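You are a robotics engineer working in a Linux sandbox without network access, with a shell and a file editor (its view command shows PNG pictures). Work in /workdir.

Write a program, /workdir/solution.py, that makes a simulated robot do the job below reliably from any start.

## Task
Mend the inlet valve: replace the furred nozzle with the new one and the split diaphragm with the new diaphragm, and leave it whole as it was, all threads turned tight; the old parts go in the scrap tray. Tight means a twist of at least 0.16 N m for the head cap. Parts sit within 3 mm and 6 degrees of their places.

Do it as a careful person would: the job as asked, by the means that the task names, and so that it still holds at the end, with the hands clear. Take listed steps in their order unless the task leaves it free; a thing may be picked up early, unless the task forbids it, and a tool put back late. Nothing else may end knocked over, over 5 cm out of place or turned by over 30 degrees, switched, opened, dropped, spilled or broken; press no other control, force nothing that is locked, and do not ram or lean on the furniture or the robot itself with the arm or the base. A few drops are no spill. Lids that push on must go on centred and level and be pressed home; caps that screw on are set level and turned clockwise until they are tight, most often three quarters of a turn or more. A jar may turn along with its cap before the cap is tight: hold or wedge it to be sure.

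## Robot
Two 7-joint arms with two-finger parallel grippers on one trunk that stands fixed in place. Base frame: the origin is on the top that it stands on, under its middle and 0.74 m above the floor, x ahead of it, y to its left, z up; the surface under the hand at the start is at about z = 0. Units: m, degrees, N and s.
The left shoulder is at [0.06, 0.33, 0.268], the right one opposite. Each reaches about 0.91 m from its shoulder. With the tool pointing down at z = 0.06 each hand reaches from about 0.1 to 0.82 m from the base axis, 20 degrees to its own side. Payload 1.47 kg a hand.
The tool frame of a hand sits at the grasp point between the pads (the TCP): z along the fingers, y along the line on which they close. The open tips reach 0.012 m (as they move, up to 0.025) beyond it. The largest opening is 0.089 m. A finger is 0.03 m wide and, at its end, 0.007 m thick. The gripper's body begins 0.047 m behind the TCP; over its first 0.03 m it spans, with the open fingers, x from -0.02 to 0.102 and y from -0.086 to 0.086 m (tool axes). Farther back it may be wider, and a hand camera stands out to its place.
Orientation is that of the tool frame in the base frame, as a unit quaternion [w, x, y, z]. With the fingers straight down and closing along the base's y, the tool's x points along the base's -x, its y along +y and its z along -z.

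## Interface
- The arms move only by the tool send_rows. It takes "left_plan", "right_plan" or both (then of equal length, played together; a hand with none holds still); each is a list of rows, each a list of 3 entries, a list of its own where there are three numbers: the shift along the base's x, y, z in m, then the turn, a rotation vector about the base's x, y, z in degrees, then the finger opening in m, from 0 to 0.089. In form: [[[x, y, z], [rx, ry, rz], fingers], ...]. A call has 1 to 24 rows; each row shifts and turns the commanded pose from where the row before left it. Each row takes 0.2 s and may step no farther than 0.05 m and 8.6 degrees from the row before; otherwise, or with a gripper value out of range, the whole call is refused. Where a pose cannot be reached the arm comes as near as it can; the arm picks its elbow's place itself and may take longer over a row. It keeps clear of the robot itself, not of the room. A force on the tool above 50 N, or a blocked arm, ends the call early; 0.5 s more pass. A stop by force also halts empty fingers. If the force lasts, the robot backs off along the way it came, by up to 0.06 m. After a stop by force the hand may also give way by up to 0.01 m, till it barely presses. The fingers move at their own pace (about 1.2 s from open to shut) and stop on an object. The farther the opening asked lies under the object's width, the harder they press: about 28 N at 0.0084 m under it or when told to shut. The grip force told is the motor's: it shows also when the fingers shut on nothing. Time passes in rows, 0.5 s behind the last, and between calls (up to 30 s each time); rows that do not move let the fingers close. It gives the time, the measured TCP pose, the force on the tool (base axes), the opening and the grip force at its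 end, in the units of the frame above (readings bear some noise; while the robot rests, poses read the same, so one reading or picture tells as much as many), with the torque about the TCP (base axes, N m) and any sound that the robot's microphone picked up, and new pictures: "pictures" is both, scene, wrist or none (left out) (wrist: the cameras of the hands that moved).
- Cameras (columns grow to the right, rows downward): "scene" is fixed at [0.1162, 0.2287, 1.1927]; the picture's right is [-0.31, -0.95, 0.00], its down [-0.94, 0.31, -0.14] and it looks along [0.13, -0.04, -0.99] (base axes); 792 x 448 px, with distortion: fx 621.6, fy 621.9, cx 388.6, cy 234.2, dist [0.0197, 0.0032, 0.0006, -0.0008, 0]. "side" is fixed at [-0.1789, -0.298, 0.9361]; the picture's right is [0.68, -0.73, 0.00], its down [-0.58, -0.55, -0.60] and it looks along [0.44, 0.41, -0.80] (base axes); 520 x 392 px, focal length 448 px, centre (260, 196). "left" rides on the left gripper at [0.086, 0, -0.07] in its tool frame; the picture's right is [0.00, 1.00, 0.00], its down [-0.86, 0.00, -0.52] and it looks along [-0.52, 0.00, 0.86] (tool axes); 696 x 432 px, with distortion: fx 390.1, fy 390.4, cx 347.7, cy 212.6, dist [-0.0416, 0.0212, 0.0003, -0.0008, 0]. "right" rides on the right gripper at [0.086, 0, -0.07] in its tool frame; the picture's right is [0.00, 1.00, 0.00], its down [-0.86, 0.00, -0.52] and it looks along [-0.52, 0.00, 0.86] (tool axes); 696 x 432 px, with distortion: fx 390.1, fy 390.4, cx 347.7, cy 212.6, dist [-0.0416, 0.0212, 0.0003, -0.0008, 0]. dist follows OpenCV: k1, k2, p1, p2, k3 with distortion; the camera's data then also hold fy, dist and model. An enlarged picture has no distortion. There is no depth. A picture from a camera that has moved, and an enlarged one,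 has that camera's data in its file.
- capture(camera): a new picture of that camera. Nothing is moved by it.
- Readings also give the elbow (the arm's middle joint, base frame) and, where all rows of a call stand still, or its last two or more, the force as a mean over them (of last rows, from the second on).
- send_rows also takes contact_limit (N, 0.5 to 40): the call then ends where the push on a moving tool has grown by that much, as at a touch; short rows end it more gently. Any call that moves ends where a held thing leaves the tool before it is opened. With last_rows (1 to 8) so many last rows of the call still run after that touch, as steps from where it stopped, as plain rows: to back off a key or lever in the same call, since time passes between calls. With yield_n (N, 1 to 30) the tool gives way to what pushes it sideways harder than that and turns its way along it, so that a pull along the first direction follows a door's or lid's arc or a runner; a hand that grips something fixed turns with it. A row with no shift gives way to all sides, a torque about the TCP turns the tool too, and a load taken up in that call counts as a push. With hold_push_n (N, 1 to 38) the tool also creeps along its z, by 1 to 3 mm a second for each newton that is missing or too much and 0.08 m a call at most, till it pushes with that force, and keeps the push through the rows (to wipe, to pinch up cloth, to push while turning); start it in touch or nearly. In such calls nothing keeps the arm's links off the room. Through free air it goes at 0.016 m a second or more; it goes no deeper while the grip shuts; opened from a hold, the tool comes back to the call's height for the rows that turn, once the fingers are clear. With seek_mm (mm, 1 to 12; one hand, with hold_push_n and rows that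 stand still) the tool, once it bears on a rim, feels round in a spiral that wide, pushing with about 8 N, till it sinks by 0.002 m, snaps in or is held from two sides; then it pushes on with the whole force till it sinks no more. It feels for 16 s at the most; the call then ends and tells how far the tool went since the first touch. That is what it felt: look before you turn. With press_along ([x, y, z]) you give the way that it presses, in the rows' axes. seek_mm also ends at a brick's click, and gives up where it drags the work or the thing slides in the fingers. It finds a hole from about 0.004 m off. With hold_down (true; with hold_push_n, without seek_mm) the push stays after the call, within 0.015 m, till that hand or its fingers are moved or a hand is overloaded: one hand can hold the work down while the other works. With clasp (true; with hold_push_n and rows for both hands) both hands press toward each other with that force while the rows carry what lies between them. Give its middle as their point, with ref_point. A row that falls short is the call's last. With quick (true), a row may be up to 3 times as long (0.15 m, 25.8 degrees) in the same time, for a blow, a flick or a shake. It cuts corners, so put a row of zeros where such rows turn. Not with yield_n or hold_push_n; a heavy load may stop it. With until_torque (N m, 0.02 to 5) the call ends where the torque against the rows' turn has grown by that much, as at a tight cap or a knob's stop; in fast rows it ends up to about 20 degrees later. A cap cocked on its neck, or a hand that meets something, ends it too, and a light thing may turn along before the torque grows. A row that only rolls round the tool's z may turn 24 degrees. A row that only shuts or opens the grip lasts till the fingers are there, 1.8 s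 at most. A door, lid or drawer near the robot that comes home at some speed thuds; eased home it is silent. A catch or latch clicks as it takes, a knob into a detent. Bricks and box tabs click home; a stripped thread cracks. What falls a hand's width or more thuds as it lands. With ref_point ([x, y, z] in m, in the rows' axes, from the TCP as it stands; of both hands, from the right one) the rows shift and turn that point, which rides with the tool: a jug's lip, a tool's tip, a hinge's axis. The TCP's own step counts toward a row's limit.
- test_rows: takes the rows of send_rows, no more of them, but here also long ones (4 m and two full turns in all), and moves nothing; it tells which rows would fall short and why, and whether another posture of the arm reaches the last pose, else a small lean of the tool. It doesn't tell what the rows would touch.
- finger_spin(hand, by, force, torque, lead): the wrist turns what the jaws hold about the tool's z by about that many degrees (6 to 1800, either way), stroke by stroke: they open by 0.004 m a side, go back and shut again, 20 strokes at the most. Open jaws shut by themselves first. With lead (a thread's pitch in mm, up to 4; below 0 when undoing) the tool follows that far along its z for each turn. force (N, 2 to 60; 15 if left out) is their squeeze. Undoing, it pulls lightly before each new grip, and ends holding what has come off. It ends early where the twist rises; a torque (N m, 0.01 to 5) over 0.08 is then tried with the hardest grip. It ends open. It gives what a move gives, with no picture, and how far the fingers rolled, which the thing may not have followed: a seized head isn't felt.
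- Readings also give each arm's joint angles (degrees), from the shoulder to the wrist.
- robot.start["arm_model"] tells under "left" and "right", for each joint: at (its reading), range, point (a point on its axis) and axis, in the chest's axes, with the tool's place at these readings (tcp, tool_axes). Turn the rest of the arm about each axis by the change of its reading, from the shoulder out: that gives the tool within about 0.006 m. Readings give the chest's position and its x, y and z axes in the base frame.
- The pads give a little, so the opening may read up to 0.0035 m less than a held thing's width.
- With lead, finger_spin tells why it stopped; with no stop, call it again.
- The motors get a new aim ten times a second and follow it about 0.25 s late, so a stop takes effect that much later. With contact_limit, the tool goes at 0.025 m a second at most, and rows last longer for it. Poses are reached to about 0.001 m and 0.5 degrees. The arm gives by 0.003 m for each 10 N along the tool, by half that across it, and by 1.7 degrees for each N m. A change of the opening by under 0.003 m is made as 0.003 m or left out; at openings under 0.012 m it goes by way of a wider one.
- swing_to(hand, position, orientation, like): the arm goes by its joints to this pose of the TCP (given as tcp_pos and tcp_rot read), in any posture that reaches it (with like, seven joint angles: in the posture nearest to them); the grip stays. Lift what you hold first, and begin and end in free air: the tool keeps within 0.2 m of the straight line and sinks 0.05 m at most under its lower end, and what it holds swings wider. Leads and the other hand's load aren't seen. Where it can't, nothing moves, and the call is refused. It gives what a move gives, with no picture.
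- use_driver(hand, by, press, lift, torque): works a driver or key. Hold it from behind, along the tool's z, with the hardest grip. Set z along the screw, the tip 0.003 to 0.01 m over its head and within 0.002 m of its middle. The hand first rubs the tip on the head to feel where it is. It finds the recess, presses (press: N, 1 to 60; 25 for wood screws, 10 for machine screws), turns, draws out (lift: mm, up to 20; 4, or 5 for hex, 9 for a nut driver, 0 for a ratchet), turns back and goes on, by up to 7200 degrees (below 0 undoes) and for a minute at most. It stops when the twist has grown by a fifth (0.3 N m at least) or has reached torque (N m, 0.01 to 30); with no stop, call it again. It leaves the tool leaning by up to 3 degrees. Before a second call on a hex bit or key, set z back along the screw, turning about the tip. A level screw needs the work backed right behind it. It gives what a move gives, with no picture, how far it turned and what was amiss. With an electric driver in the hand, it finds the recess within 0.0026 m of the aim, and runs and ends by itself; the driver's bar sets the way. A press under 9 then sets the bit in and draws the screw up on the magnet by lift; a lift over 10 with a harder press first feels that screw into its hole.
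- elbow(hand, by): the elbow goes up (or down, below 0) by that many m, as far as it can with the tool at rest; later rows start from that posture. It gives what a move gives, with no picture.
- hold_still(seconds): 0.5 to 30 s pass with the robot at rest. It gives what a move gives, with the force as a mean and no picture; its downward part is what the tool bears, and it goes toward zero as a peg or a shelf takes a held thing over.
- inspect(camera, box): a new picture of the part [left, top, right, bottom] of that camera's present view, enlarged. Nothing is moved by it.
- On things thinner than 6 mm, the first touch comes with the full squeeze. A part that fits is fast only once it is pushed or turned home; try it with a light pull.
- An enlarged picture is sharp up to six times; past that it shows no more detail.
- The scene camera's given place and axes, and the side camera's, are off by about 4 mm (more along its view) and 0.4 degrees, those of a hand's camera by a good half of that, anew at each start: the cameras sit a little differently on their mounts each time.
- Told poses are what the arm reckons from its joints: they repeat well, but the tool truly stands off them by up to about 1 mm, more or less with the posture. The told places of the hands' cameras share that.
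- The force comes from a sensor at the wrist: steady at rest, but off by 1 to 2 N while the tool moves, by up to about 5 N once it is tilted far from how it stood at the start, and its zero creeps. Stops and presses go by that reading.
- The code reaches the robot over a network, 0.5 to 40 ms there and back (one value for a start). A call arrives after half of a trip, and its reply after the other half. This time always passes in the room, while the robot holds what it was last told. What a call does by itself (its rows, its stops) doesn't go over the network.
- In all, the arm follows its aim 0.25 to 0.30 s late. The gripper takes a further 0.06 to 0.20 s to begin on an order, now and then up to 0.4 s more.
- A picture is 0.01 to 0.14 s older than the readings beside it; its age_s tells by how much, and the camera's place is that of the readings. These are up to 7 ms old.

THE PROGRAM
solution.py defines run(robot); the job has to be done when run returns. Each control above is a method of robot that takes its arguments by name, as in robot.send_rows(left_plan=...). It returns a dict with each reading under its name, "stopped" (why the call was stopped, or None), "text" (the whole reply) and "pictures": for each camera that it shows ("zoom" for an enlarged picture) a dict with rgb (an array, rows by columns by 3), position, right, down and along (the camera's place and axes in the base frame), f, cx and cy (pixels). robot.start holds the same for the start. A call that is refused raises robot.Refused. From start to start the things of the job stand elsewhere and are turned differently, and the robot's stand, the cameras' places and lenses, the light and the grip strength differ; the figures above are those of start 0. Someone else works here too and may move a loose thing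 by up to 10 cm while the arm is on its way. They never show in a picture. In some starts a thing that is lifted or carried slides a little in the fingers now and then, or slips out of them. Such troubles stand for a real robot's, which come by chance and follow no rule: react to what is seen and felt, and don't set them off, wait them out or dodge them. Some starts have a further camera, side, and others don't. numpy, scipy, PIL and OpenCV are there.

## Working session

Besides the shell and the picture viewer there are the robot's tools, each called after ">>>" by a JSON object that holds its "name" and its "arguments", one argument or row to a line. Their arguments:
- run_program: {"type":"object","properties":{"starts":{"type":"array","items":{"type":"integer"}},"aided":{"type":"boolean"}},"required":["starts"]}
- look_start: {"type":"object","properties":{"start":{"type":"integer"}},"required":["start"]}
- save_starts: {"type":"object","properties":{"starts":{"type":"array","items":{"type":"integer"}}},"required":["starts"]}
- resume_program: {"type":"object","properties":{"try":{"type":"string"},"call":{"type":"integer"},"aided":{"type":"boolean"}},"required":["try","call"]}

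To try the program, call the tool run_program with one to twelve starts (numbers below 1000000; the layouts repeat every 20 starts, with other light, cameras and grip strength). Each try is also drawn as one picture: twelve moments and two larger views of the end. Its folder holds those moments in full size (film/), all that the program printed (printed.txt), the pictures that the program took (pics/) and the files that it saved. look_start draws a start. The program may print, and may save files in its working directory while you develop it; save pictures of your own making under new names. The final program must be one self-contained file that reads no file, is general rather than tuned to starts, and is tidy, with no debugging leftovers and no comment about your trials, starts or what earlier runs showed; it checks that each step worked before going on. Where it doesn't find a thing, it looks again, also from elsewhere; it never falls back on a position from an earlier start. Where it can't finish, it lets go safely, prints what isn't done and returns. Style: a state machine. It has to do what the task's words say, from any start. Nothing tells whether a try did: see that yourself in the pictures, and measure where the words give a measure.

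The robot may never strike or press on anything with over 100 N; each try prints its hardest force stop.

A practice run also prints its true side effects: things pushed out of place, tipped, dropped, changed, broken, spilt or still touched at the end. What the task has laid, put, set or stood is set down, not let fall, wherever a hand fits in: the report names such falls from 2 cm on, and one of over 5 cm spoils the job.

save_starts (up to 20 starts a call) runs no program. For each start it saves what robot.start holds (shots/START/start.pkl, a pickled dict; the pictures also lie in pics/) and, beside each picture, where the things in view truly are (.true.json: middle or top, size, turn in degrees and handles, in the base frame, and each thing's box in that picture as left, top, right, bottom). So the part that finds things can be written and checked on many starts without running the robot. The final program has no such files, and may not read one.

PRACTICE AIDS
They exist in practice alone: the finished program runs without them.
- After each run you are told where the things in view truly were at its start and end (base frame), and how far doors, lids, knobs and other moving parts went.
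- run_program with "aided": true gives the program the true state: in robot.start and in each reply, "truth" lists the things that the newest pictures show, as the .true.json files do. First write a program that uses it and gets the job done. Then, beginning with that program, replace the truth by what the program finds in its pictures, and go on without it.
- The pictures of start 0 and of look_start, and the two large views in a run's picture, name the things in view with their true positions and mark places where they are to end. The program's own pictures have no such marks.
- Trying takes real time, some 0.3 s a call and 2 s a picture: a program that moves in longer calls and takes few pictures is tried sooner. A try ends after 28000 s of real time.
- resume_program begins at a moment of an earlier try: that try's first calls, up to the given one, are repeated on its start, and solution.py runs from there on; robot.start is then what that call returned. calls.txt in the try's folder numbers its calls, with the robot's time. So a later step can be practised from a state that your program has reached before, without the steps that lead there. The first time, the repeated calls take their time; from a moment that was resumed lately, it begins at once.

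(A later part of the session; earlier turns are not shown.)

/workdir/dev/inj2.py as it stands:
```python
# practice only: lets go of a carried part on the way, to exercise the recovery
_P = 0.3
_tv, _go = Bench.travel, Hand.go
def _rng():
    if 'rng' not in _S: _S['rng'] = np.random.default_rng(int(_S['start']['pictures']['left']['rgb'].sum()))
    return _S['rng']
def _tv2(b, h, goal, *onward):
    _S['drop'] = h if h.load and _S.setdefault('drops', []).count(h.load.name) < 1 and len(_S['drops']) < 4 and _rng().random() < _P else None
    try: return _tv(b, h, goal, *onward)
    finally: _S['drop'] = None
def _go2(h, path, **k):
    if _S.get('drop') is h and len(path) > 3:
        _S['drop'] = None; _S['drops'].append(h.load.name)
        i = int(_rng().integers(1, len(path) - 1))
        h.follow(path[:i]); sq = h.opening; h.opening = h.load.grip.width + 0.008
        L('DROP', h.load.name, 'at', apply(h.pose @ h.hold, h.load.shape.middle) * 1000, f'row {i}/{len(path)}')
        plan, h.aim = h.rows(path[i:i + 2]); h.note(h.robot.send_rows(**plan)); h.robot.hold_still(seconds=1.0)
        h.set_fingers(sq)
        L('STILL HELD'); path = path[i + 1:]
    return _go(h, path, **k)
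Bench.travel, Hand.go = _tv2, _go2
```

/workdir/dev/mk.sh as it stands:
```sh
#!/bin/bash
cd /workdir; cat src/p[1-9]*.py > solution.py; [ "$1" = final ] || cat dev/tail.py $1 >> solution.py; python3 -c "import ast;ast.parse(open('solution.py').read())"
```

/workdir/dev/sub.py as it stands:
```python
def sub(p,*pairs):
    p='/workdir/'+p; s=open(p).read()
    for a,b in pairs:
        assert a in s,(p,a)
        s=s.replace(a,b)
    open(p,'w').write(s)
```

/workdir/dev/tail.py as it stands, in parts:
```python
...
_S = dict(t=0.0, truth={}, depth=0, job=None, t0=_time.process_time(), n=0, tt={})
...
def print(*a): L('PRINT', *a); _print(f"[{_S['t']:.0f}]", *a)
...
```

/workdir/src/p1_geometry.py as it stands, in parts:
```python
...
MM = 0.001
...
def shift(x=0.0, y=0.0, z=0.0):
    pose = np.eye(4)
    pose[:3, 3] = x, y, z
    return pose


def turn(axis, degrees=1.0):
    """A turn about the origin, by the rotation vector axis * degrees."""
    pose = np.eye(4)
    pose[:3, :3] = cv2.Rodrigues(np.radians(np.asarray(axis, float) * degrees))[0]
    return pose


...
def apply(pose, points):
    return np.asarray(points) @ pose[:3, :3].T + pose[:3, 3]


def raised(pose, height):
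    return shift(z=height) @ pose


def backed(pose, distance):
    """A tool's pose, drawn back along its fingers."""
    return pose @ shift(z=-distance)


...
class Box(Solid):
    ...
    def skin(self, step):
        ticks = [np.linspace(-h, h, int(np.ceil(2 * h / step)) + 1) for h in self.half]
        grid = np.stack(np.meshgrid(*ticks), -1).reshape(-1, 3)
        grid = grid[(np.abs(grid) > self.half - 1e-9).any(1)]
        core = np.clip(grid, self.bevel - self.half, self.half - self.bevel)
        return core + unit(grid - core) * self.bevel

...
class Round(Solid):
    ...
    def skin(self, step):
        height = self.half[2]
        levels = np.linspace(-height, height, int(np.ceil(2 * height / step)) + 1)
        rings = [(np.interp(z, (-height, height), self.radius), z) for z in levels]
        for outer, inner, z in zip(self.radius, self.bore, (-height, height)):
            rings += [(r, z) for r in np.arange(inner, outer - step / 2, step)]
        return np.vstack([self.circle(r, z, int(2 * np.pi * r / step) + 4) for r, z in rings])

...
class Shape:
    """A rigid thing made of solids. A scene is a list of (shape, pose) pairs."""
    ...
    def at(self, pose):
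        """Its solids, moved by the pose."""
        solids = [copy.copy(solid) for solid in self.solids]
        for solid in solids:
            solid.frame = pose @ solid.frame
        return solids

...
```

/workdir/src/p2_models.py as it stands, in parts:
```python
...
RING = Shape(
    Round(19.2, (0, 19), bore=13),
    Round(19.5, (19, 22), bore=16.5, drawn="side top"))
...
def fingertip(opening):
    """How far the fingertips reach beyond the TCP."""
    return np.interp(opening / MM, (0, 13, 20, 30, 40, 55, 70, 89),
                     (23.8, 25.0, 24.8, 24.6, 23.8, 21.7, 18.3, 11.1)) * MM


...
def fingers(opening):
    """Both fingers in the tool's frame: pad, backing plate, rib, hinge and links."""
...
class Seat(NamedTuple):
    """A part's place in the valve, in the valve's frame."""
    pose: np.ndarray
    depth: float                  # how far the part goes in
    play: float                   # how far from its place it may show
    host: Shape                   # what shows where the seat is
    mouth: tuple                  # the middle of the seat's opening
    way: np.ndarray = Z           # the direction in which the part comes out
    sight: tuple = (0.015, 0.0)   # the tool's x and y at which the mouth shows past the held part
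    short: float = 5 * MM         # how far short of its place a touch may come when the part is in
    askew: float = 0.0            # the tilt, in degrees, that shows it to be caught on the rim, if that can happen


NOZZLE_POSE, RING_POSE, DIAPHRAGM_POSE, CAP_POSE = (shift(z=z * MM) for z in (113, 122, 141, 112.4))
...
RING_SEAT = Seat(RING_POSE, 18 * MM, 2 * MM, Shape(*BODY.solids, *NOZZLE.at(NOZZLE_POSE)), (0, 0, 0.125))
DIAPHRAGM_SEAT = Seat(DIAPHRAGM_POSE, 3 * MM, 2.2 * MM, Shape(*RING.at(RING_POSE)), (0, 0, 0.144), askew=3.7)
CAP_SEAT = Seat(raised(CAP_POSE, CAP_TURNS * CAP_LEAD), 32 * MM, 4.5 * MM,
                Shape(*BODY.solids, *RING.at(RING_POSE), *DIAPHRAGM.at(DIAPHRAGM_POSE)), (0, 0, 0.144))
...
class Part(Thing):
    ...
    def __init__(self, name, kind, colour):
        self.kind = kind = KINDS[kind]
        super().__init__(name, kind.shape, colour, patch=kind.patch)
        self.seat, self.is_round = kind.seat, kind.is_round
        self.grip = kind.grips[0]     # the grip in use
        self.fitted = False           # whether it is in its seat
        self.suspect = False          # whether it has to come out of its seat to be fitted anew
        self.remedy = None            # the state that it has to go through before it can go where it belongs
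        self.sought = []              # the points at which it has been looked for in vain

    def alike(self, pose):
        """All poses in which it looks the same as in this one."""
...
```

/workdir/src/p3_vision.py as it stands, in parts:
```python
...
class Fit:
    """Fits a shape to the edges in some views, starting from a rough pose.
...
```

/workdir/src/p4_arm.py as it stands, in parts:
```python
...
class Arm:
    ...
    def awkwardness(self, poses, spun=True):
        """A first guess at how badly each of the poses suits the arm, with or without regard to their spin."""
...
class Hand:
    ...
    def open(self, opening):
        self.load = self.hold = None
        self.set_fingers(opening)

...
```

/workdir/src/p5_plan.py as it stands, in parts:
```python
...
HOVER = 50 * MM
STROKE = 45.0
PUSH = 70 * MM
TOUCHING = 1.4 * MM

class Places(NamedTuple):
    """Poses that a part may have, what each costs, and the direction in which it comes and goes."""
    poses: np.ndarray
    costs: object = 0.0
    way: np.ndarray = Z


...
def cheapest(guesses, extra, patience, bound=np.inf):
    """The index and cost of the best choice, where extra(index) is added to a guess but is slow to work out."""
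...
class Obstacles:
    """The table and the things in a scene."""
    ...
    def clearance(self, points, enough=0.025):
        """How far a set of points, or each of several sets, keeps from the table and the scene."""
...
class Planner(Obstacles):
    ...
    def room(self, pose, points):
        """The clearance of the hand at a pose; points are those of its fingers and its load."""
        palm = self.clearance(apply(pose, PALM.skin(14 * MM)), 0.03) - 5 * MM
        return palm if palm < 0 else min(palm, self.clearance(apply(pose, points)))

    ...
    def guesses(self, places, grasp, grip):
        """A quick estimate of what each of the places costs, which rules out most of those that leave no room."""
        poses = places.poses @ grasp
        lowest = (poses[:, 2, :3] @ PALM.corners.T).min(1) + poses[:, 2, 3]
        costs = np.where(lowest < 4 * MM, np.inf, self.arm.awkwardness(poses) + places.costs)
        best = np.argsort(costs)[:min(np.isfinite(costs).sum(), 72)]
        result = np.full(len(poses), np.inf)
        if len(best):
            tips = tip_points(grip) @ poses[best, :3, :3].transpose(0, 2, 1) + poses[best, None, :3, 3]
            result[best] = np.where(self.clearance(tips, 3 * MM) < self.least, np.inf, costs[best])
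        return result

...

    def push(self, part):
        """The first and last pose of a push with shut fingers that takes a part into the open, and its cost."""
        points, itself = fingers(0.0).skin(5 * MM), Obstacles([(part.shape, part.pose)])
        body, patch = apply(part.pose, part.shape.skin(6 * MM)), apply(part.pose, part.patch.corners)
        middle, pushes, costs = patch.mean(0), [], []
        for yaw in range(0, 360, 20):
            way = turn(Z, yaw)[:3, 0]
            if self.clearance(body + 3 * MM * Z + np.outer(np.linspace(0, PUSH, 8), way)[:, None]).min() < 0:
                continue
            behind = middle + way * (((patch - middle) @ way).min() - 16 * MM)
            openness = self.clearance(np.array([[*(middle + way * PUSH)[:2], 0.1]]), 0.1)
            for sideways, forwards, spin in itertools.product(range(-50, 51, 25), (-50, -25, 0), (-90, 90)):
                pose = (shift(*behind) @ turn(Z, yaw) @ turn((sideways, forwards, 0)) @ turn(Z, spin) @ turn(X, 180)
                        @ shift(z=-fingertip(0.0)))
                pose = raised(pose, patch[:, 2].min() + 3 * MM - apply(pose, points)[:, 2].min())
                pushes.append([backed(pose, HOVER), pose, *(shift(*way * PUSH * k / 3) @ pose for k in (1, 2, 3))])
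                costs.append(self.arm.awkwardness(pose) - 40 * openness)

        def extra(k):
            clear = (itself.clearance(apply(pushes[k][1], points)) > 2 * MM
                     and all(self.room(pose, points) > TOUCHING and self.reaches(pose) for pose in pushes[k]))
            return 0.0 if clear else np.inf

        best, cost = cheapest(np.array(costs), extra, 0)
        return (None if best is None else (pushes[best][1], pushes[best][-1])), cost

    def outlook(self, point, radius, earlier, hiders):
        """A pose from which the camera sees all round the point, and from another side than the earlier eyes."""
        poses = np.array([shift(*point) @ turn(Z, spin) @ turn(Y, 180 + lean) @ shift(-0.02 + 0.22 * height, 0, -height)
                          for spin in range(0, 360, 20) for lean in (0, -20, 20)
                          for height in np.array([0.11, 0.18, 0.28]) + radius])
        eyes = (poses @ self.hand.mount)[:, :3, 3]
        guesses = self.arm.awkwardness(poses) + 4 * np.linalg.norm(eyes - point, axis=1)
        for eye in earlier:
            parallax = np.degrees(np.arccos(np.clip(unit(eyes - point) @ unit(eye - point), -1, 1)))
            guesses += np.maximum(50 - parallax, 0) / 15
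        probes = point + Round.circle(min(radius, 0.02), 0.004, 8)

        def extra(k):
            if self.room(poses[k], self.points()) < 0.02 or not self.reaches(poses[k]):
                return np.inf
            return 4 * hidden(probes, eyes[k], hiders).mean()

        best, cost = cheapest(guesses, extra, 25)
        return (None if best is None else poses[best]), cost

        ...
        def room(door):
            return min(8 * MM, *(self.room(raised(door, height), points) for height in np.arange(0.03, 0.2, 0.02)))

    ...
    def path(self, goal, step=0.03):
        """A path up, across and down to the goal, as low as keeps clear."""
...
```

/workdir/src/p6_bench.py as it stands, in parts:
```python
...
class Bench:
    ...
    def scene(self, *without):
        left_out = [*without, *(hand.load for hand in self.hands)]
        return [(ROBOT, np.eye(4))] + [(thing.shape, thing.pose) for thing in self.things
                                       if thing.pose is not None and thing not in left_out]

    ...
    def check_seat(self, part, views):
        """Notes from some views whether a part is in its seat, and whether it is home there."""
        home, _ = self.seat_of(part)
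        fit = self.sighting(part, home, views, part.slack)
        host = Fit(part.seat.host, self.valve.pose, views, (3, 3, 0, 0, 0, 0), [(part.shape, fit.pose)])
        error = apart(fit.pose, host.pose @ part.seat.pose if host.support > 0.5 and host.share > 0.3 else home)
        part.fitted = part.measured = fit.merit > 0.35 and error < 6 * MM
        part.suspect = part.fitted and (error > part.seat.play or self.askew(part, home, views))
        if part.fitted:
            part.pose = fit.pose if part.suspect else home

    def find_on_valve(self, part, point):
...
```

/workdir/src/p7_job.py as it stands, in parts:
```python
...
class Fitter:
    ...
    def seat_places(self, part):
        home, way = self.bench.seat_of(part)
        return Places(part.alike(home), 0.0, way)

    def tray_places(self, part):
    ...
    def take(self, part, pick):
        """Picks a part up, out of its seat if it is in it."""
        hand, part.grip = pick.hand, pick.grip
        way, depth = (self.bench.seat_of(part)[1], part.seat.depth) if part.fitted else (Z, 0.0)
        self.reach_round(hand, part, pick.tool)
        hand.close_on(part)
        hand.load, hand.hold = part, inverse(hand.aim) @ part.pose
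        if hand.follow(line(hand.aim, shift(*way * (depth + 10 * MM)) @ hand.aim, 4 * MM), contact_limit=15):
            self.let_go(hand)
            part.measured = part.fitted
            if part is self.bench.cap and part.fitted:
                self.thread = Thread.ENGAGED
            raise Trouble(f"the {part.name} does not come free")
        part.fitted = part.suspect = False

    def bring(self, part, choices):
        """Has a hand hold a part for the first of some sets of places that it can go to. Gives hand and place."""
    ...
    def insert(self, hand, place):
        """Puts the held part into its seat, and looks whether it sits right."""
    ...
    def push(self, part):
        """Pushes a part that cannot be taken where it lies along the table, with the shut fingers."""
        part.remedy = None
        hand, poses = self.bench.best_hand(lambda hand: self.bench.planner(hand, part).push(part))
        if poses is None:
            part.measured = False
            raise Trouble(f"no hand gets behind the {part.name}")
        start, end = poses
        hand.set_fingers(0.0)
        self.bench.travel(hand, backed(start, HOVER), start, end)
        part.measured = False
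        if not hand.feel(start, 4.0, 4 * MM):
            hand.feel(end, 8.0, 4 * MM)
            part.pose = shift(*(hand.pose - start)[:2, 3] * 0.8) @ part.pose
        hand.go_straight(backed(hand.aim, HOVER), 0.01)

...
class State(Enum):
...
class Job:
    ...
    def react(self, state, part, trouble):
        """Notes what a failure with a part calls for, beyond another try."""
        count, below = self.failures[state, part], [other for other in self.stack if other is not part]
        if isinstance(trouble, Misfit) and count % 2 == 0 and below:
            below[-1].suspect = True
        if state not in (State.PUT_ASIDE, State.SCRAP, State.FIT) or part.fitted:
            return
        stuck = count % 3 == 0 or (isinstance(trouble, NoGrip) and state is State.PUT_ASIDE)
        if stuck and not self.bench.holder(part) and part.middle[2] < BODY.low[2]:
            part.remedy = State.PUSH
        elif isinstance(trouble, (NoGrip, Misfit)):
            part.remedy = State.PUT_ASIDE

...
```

```bash
cd /workdir; python3 - <<'E'
import sys; sys.path.insert(0,'dev')
from sub import sub
sub('src/p2_models.py',
('''    askew: float = 0.0            # the tilt, in degrees, that shows it to be caught on the rim, if that can happen
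''','''    askew: float = 0.0            # the tilt, in degrees, that shows it to be caught on the rim, if that can happen
    lean: float = 90.0            # how far the tool may lean for the camera still to judge where the seat is
'''),
('''DIAPHRAGM_SEAT = Seat(DIAPHRAGM_POSE, 3 * MM, 2.2 * MM, Shape(*RING.at(RING_POSE)), (0, 0, 0.144), askew=3.7)
''','''DIAPHRAGM_SEAT = Seat(DIAPHRAGM_POSE, 3 * MM, 2.2 * MM, Shape(*RING.at(RING_POSE)), (0, 0, 0.144), askew=3.7, lean=35)
'''),
('''        self.sought = [] ''','''        self.misses = 0               # how often in a row it has not been got off the table
        self.sought = [] '''))
sub('src/p5_plan.py',
('''    """Poses that a part may have, what each costs, and the direction in which it comes and goes."""
    poses: np.ndarray
    costs: object = 0.0
    way: np.ndarray = Z
''','''    """Poses that a part may have, what each costs, the direction in which it comes and goes, and how far the
    tool may lean there."""
    poses: np.ndarray
    costs: object = 0.0
    way: np.ndarray = Z
    lean: float = 90.0
'''),
('''        costs = np.where(lowest < 4 * MM, np.inf, self.arm.awkwardness(poses) + places.costs)
''','''        allowed = (lowest > 4 * MM) & (-poses[:, 2, 2] > np.cos(np.radians(places.lean)))
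        costs = np.where(allowed, self.arm.awkwardness(poses) + places.costs, np.inf)
'''),
('PUSH = 70 * MM\n','PUSHES = (35 * MM, 70 * MM)\n'))
s=open('src/p5_plan.py').read()
a=s.index('    def push(self, part):'); b=s.index('    def outlook(')
s=s[:a]+'''    def push(self, part):
        """The first and last pose of a push with shut fingers that takes a part into the open, and its cost."""
        points, itself = fingers(0.0).skin(5 * MM), Obstacles([(part.shape, part.pose)])
        body, patch = apply(part.pose, part.shape.skin(6 * MM)), apply(part.pose, part.patch.corners)
        middle, pushes, costs = patch.mean(0), [], []
        tools = np.array([turn((sideways, forwards, 0)) @ turn(Z, spin) @ turn(X, 180) @ shift(z=-fingertip(0.0))
                          for sideways in range(-50, 51, 25) for forwards in range(-60, 21, 20)
                          for spin in range(0, 360, 90)])
        tools = np.array([raised(tool, patch[:, 2].min() + 3 * MM - apply(tool, points)[:, 2].min()) for tool in tools])
        for yaw, reach in itertools.product(range(0, 360, 20), PUSHES):
            way = turn(Z, yaw)[:3, 0]
            if self.clearance(body + 3 * MM * Z + np.outer(np.linspace(0, reach, 8), way)[:, None]).min() < 0:
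                continue
            behind = middle + way * ((patch - middle) @ way).min()
            openness = self.clearance(np.array([[*(middle + way * reach)[:2], 0.1]]), 0.1)
            starts = shift(*(behind - way * 20 * MM)[:2]) @ turn(Z, yaw) @ tools
            pushes += [(start, way * (reach + 10 * MM)) for start in starts]
            costs += list(self.arm.awkwardness(starts) + np.abs(tools[:, 0, 0]) - 40 * openness)

        def extra(k):
            start, stroke = pushes[k]
            poses = [*(shift(*stroke * part) @ start for part in (1, 0, 0.33, 0.67)), backed(start, HOVER)]
            clear = (all(self.room(pose, points) > TOUCHING for pose in poses)
                     and itself.clearance(apply(start, points)) > 2 * MM and all(map(self.reaches, poses)))
            return 0.0 if clear else np.inf

        best, cost = cheapest(np.array(costs), extra, 0)
        return (None if best is None else (pushes[best][0], shift(*pushes[best][1]) @ pushes[best][0])), cost

'''.replace('stroke * part) @ start for part in','stroke * share) @ start for share in')+s[b:]
open('src/p5_plan.py','w').write(s)
sub('src/p6_bench.py',
('''        if part.fitted:
            part.pose = fit.pose if part.suspect else home
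''','''        if part.suspect and len(views) > 1:
            fit = Fit(part.shape, fit.pose, views, (3, 3, 3, 10, 10, 0), self.scene(part))
        if part.fitted:
            part.pose = fit.pose if part.suspect else home
'''))
sub('src/p7_job.py',
('''        return Places(part.alike(home), 0.0, way)
''','''        return Places(part.alike(home), 0.0, way, part.seat.lean)
'''),
('''        part.fitted = part.suspect = False

    def bring''','''        part.fitted, part.suspect, part.misses = False, False, 0

    def bring'''),
('''        part.remedy = None
        hand, poses''','''        part.remedy, part.misses = None, 0
        hand, poses'''),
('''        stuck = count % 3 == 0 or (isinstance(trouble, NoGrip) and state is State.PUT_ASIDE)
''','''        part.misses += 1
        stuck = part.misses >= 3 or (isinstance(trouble, NoGrip) and state is State.PUT_ASIDE)
'''))
E
awk 'length>120{print FILENAME": "FNR}' src/*.py
(FAR=0.2 timeout 550 python3 dev/t35.py 1 24 "FIT new nozzle" "FIT seat ring" "FIT new diaphragm" "FIT pivot pin" > /tmp/o1 2>&1 &  FAR=0.2 timeout 550 python3 dev/t35.py 2 24 "SCRAP furred nozzle" "FIT head cap" "SCRAP split diaphragm" "FIT float arm" > /tmp/o2 2>&1; wait); cat /tmp/o1 /tmp/o2 | sed 's/  */ /g'; grep -h "seated float" runs/01[89]_*/log.txt runs/020*/log.txt | sed 's/.*seated float arm//; s/tilt.*//; s/  */ /g' | head -50
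```

```text
30 seat ring tilt 90 hd -118 at [265. 170.] rel [-65. -5.] GO(l 3.5) 10s
49 new diaphragm tilt 180 hd 16 at [245. -67.] rel [ 14. -42.] PUSH(r 180 lean 40) STUCK 27s
42 pivot pin tilt 90 hd -17 at [277. 51.] rel [ -4. -74.] PUSH(l -140 lean 47) GO(l 3.8) 10s
30 new nozzle tilt 90 hd -104 at [393. 175.] rel [63. 1.] 90[1](r 3.9) 0[0](r 5.1) GO(r 1.7) 19s
36 new diaphragm tilt 180 hd 177 at [292. -12.] rel [ 11. -37.] PUSH(r -140 lean 54) PUSH(l -60 lean 50) PUSH(r 160 lean 60) 135[2](r 2.1) 50[1](r 4.0) GO(r 0.1) 52s
30 pivot pin tilt 0 hd 0 at [436. 181.] rel [106. 7.] 50[1](r 2.2) GO(l 1.7) 4s
33 new nozzle tilt 90 hd 97 at [237. 89.] rel [ 8. -36.] STUCK 9s
30 seat ring tilt 90 hd -24 at [293. 207.] rel [-37. 32.] 30[1](l 5.4) GO(l 0.0) 7s
47 new nozzle tilt 90 hd 123 at [297. -2.] rel [-32. -77.] PUSH(r -120 lean 32) 0[0](r 5.0) GO(r 0.5) 11s
47 seat ring tilt 180 hd -126 at [304. 154.] rel [-26. 79.] 90[4](l 3.5) GO(l 3.3) 30s
35 new nozzle tilt 90 hd -137 at [332. -35.] rel [ 2. -59.] PUSH(r -160 lean 64) PUSH(l 100 lean 25) 0[0](l 5.6) GO(r 0.7) 22s
49 seat ring tilt 90 hd -133 at [ 236. -107.] rel [ 6. -81.] PUSH(r -160 lean 47) PUSH(r 20 lean 65) PUSH(r -160 lean 47) PUSH(r 20 lean 65) PUSH(r -160 lean 47) PUSH(r 20 lean 65) PUSH(r -160 lean 47) LOOP 96s
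26 new diaphragm tilt 135 hd -20 at [325. 49.] rel [ -5. -126.] PUSH(r 0 lean 40) 50[1](r 6.8) GO(r 1.3) 9s
23 new nozzle tilt 90 hd -117 at [339. 40.] rel [ 11. -35.] PUSH(r -140 lean 54) PUSH(r -80 lean 54) PUSH(r 120 lean 54) STUCK 28s
59 seat ring tilt 90 hd 137 at [154. -38.] rel [-76. 38.] 30[1](r 4.8) GO(r 0.0) 6s
29 new diaphragm tilt 180 hd 166 at [ 249. -134.] rel [ 19. -108.] 135[2](l 4.5) 50[1](l 5.1) GO(l 0.4) 14s
37 pivot pin tilt 90 hd -67 at [218. 4.] rel [-63. -21.] PUSH(r -120 lean 32) GO(r 2.5) 6s
47 furred nozzle tilt 90 hd -144 at [ 307. -103.] rel [ -22. -179.] PUSH(l 160 lean 25) GO(l 7.3) 8s
42 head cap tilt 90 hd 27 at [319. 88.] rel [ 39. -36.] PUSH(l -80 lean 25) GO(l 5.3) 33s
29 split diaphragm tilt 135 hd -148 at [ 213. -115.] rel [-16. -90.] PUSH(r 120 lean 64) PUSH(r 100 lean 32) GO(l 7.8) 26s
27 float arm tilt 90 hd 67 at [300. 108.] rel [-31. 33.] PUSH(l 120 lean 25) 26[1](l 3.9) GO(l 1.6) 7s
29 furred nozzle tilt 90 hd 175 at [253. -79.] rel [ 23. -53.] PUSH(r -120 lean 47) PUSH(r 180 lean 60) GO(l 9.6) 21s
49 split diaphragm tilt 180 hd 133 at [ 154. -191.] rel [ -76. -165.] GO(r 3.1) 2s
38 furred nozzle tilt 90 hd 56 at [356. 48.] rel [ 27. -77.] PUSH(l 80 lean 32) GO(r 6.6) 11s
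33 head cap tilt 90 hd 89 at [304. 9.] rel [ 74. -117.] GO(l 3.8) 12s
30 split diaphragm tilt 135 hd 86 at [330. 85.] rel [ -0. -89.] PUSH(l 0 lean 60) PUSH(l -60 lean 32) GO(l 7.0) 20s
59 float arm tilt 90 hd -122 at [ 192. -132.] rel [-38. -57.] 26[1](l 11.0) GO(r 1.2) 2s
30 furred nozzle tilt 90 hd -41 at [295. 91.] rel [-35. -84.] PUSH(r 140 lean 32) GO(r 2.9) 7s
33 split diaphragm tilt 180 hd -105 at [261. 55.] rel [ 31. -71.] GO(r 3.9) 5s
59 furred nozzle tilt 90 hd -151 at [ 323. -229.] rel [ 93. -153.] GO(r 1.5) 1s
35 split diaphragm tilt 135 hd -38 at [373. -94.] rel [ 43. -119.] GO(r 2.1) 2s
42 furred nozzle tilt 90 hd -146 at [282. 38.] rel [ 2. -87.] PUSH(l -40 lean 65) PUSH(l -100 lean 47) PUSH(r 60 lean 64) STUCK 34s
30 head cap tilt 90 hd 60 at [369. 133.] rel [ 40. -42.] 30[1](l 6.5) GO(l 0.6) 19s
37 float arm tilt 90 hd -178 at [278. 0.] rel [ -2. -25.] PUSH(r 180 lean 40) PUSH(r 140 lean 65) 26[1](r 4.5) GO(r 0.1) 9s
 True #86 sup 0.95 merit 0.95 host 0.00/0.00 off [ 0.2 -0.6] [ 0.2 -0.6] err [ 0.5 -1.7 -0.9] 
 True #96 sup 0.85 merit 0.85 host 0.64/0.93 off [ 0.7 -0.6] [ 1.6 -1.2] err [-0.7 -1.4 0.1] 
 True #78 sup 0.98 merit 0.98 host 0.50/0.33 off [0.3 0. ] [0.7 0.6] err [-1.2 0.9 0.1] 
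 True #88 sup 0.92 merit 0.92 host 0.64/0.89 off [ 0.7 -0.4] [ 0.6 -0.3] err [-1.1 -0.2 0.1] 
 True SUSPECT #87 sup 0.97 merit 0.97 host 0.45/0.31 off [-3.6 -0.6] [-4.3 0.1] err [-0.5 -0.1 0.1] 
 True #96 sup 0.98 merit 0.98 host 0.67/0.28 off [-2. -0.9] [-2.1 -0.9] err [-0.1 -0.6 0.1] 
 True #106 sup 0.85 merit 0.85 host 0.38/1.00 off [-1.5 -0.6] [-1.3 0. ] err [0.5 0.1 0.1] 
 True SUSPECT #95 sup 0.97 merit 0.97 host 0.00/0.00 off [ 3. -0.9] [ 3. -0.9] err [-0. -1.2 0.1] 
 True #103 sup 0.94 merit 0.94 host 0.64/0.27 off [ 0.2 -0.9] [-0.1 -1.1] err [ 0.7 -1.1 0.1] 
 True #113 sup 0.87 merit 0.87 host 0.63/0.93 off [ 0.5 -0.4] [0.7 0.3] err [-0.2 -0.2 0.1] 
 True #79 sup 0.97 merit 0.97 host 0.67/0.26 off [-0.6 -0.9] [-0.8 -0.7] err [-0.4 -1.1 0.1] 
 True #89 sup 0.88 merit 0.88 host 0.66/0.87 off [-0.4 0.1] [-0.3 0.4] err [0. 0. 0.1] 
 True #97 sup 0.96 merit 0.96 host 0.67/0.44 off [-0.2 -0.5] [-0.4 -0.2] err [-0.1 -0.6 0.1] 
 True #107 sup 0.88 merit 0.88 host 0.61/0.88 off [ 0.3 -0.3] [ 0.5 -1.1] err [-0. -1.1 0.1] 
 True #85 sup 0.96 merit 0.96 host 0.50/0.30 off [-0. -1.] [-0.4 -0.7] err [ 0.5 -0.7 0.1] 
 True #95 sup 0.89 merit 0.89 host 0.64/0.88 off [ 0.1 -0.4] [ 0.9 -0.5] err [ 0.1 -0.6 0.1] 
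 True #85 sup 0.96 merit 0.96 host 0.00/0.00 off [-0.3 -0.2] [-0.3 -0.2] err [-0.6 0.7 0.1] 
 True #95 sup 0.88 merit 0.88 host 0.68/0.93 off [ 0.3 -0.1] [ 0.3 -0.1] err [-0.6 0.7 0.1] 
 True #78 sup 0.97 merit 0.97 host 0.67/0.17 off [ 1.1 -0.4] [0.5 0.3] err [ 0.2 -0.2 0.1] 
 True #88 sup 0.87 merit 0.87 host 0.61/0.93 off [ 0.7 -0.1] [-0.3 0.5] err [-0.8 0.6 0.1] 
 True #79 sup 0.97 merit 0.97 host 0.53/0.33 off [-0. -0.6] [-0.2 -0.7] err [ 0.2 -0.6 0.1] 
 True #89 sup 0.90 merit 0.90 host 0.60/0.93 off [ 0. -0.1] [ 0.1 -0.1] err [-0.6 0.3 0.1] 
 True SUSPECT #85 sup 0.86 merit 0.86 host 0.65/0.34 off [ 0.1 -3.8] [-0.1 -3.2] err [ 0.3 -10.5 -1.9] 
 True #93 sup 0.87 merit 0.87 host 0.66/0.28 off [0.3 0.6] [0.2 0.4] err [ 0.3 -10.2 -2.9] 
 True #141 sup 0.89 merit 0.89 host 0.54/0.26 off [-0.6 2.3] [-0.7 2.2] err [-0.2 -8.8 -2.9] 
 True #152 sup 0.70 merit 0.70 host 0.77/0.88 off [-1.2 -0.5] [-3.7 -0.5] err [ -3.3 -13.1 -4.9] 
 True #79 sup 0.98 merit 0.98 host 0.59/0.26 off [ 0.9 -0.7] [ 0.8 -0.3] err [-0.6 -0.4 0.1] 
 True #89 sup 0.90 merit 0.90 host 0.62/0.81 off [1.4 0.1] [1. 0.4] err [-0.5 0.4 0.1] 
 True #79 sup 0.97 merit 0.97 host 0.65/0.30 off [ 0.6 -0.4] [-0.2 -0.3] err [ 0. -1.4 -0.9] 
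 True #89 sup 0.87 merit 0.87 host 0.62/0.93 off [ 0.2 -0.4] [ 0.3 -1. ] err [-0.6 -0.7 0.1] 
 True #79 sup 0.97 merit 0.97 host 0.67/0.08 off [-1.2 -0.7] [-1.2 -0.5] err [-0.5 -0.8 0.1] 
 True #89 sup 0.86 merit 0.86 host 0.58/0.87 off [-0.4 -0.6] [-0.1 -1. ] err [-0.7 -1. 0.1] 
 True #81 sup 0.98 merit 0.98 host 0.75/0.31 off [-2.2 -1.1] [-2.4 -0.7] err [ 0.4 -0.7 0.1] 
 True #91 sup 0.91 merit 0.91 host 0.49/0.79 off [-1.4 -0.8] [-1.2 -0.2] err [-0.8 -0.5 0.1] 
 True #112 sup 0.97 merit 0.97 host 0.88/0.08 off [ 0.3 -0.4] [ 0.3 -0.3] err [-0.3 -0.3 0.1] 
 True #122 sup 0.88 merit 0.88 host 0.63/0.83 off [ 0.8 -0.3] [-0.4 0. ] err [-1.2 0.1 0.1] 
 True #82 sup 0.94 merit 0.94 host 0.67/0.14 off [ 0.5 -0.5] [ 0.5 -0. ] err [ 0.7 -0.5 0.1] 
 True #92 sup 0.91 merit 0.91 host 0.61/0.87 off [ 0.6 -0.1] [ 0.7 -1.1] err [ 0.2 -1.3 0.1] 
 True #87 sup 0.96 merit 0.96 host 0.68/0.36 off [ 0.6 -0.5] [ 0.4 -0.5] err [-0.3 -1.7 -0.9] 
 True #97 sup 0.89 merit 0.89 host 0.64/0.90 off [ 1.1 -0.1] [ 0.7 -0.1] err [-1. -0.2 0.1] 
 True #131 sup 0.98 merit 0.93 host 0.59/0.16 off [-0. -0.7] [ 0.1 -0.4] err [-0.2 -0.7 0.1] 
 True #141 sup 0.88 merit 0.73 host 0.70/0.93 off [ 0.5 -0. ] [1.1 0. ] err [-0.6 0.1 0.1] 
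 True #89 sup 0.95 merit 0.77 host 0.76/0.37 off [ 0.1 -0.4] [-0. -0.5] err [-0.2 -0. 0.1] 
 True #99 sup 0.87 merit 0.68 host 0.39/0.85 off [ 0.8 -0.2] [0.8 0.3] err [0.6 0.4 0.1] 
 True #186 sup 0.93 merit 0.76 host 0.73/0.38 off [0.7 1.2] [0.7 0.8] err [-0. -2.1 -1.9] 
```

```bash
cd /workdir; sed -i 's/np.abs(tools\[:, 0, 0\]) - 40 \* openness/np.abs(tools[:, 0, 0]) - 80 * openness/' src/p5_plan.py; python3 - <<'E'
import cv2
s=[int(cv2.imread(f'runs/022_start{n}/pics/000_left.png').astype('int64').sum()) for n in (107,109)]
t=open('dev/inj2.py').read()
if '_SPARED' not in t:
    t=t.replace("_P = 0.3\n",f"_P = 0.3\n_SPARED = {s}\n").replace("if h.load and _S.setdefault","if h.load and int(_S['start']['pictures']['left']['rgb'].sum()) not in _SPARED and _S.setdefault")
    open('dev/inj2.py','w').write(t)
print(s)
E
dev/mk.sh dev/inj2.py; rm -rf /tmp/src023; cp -r src /tmp/src023; df -h /workdir | tail -1
```

```text
[98235904, 107711729]
/dev/vda        252G  3.7G   78G   5% /
```

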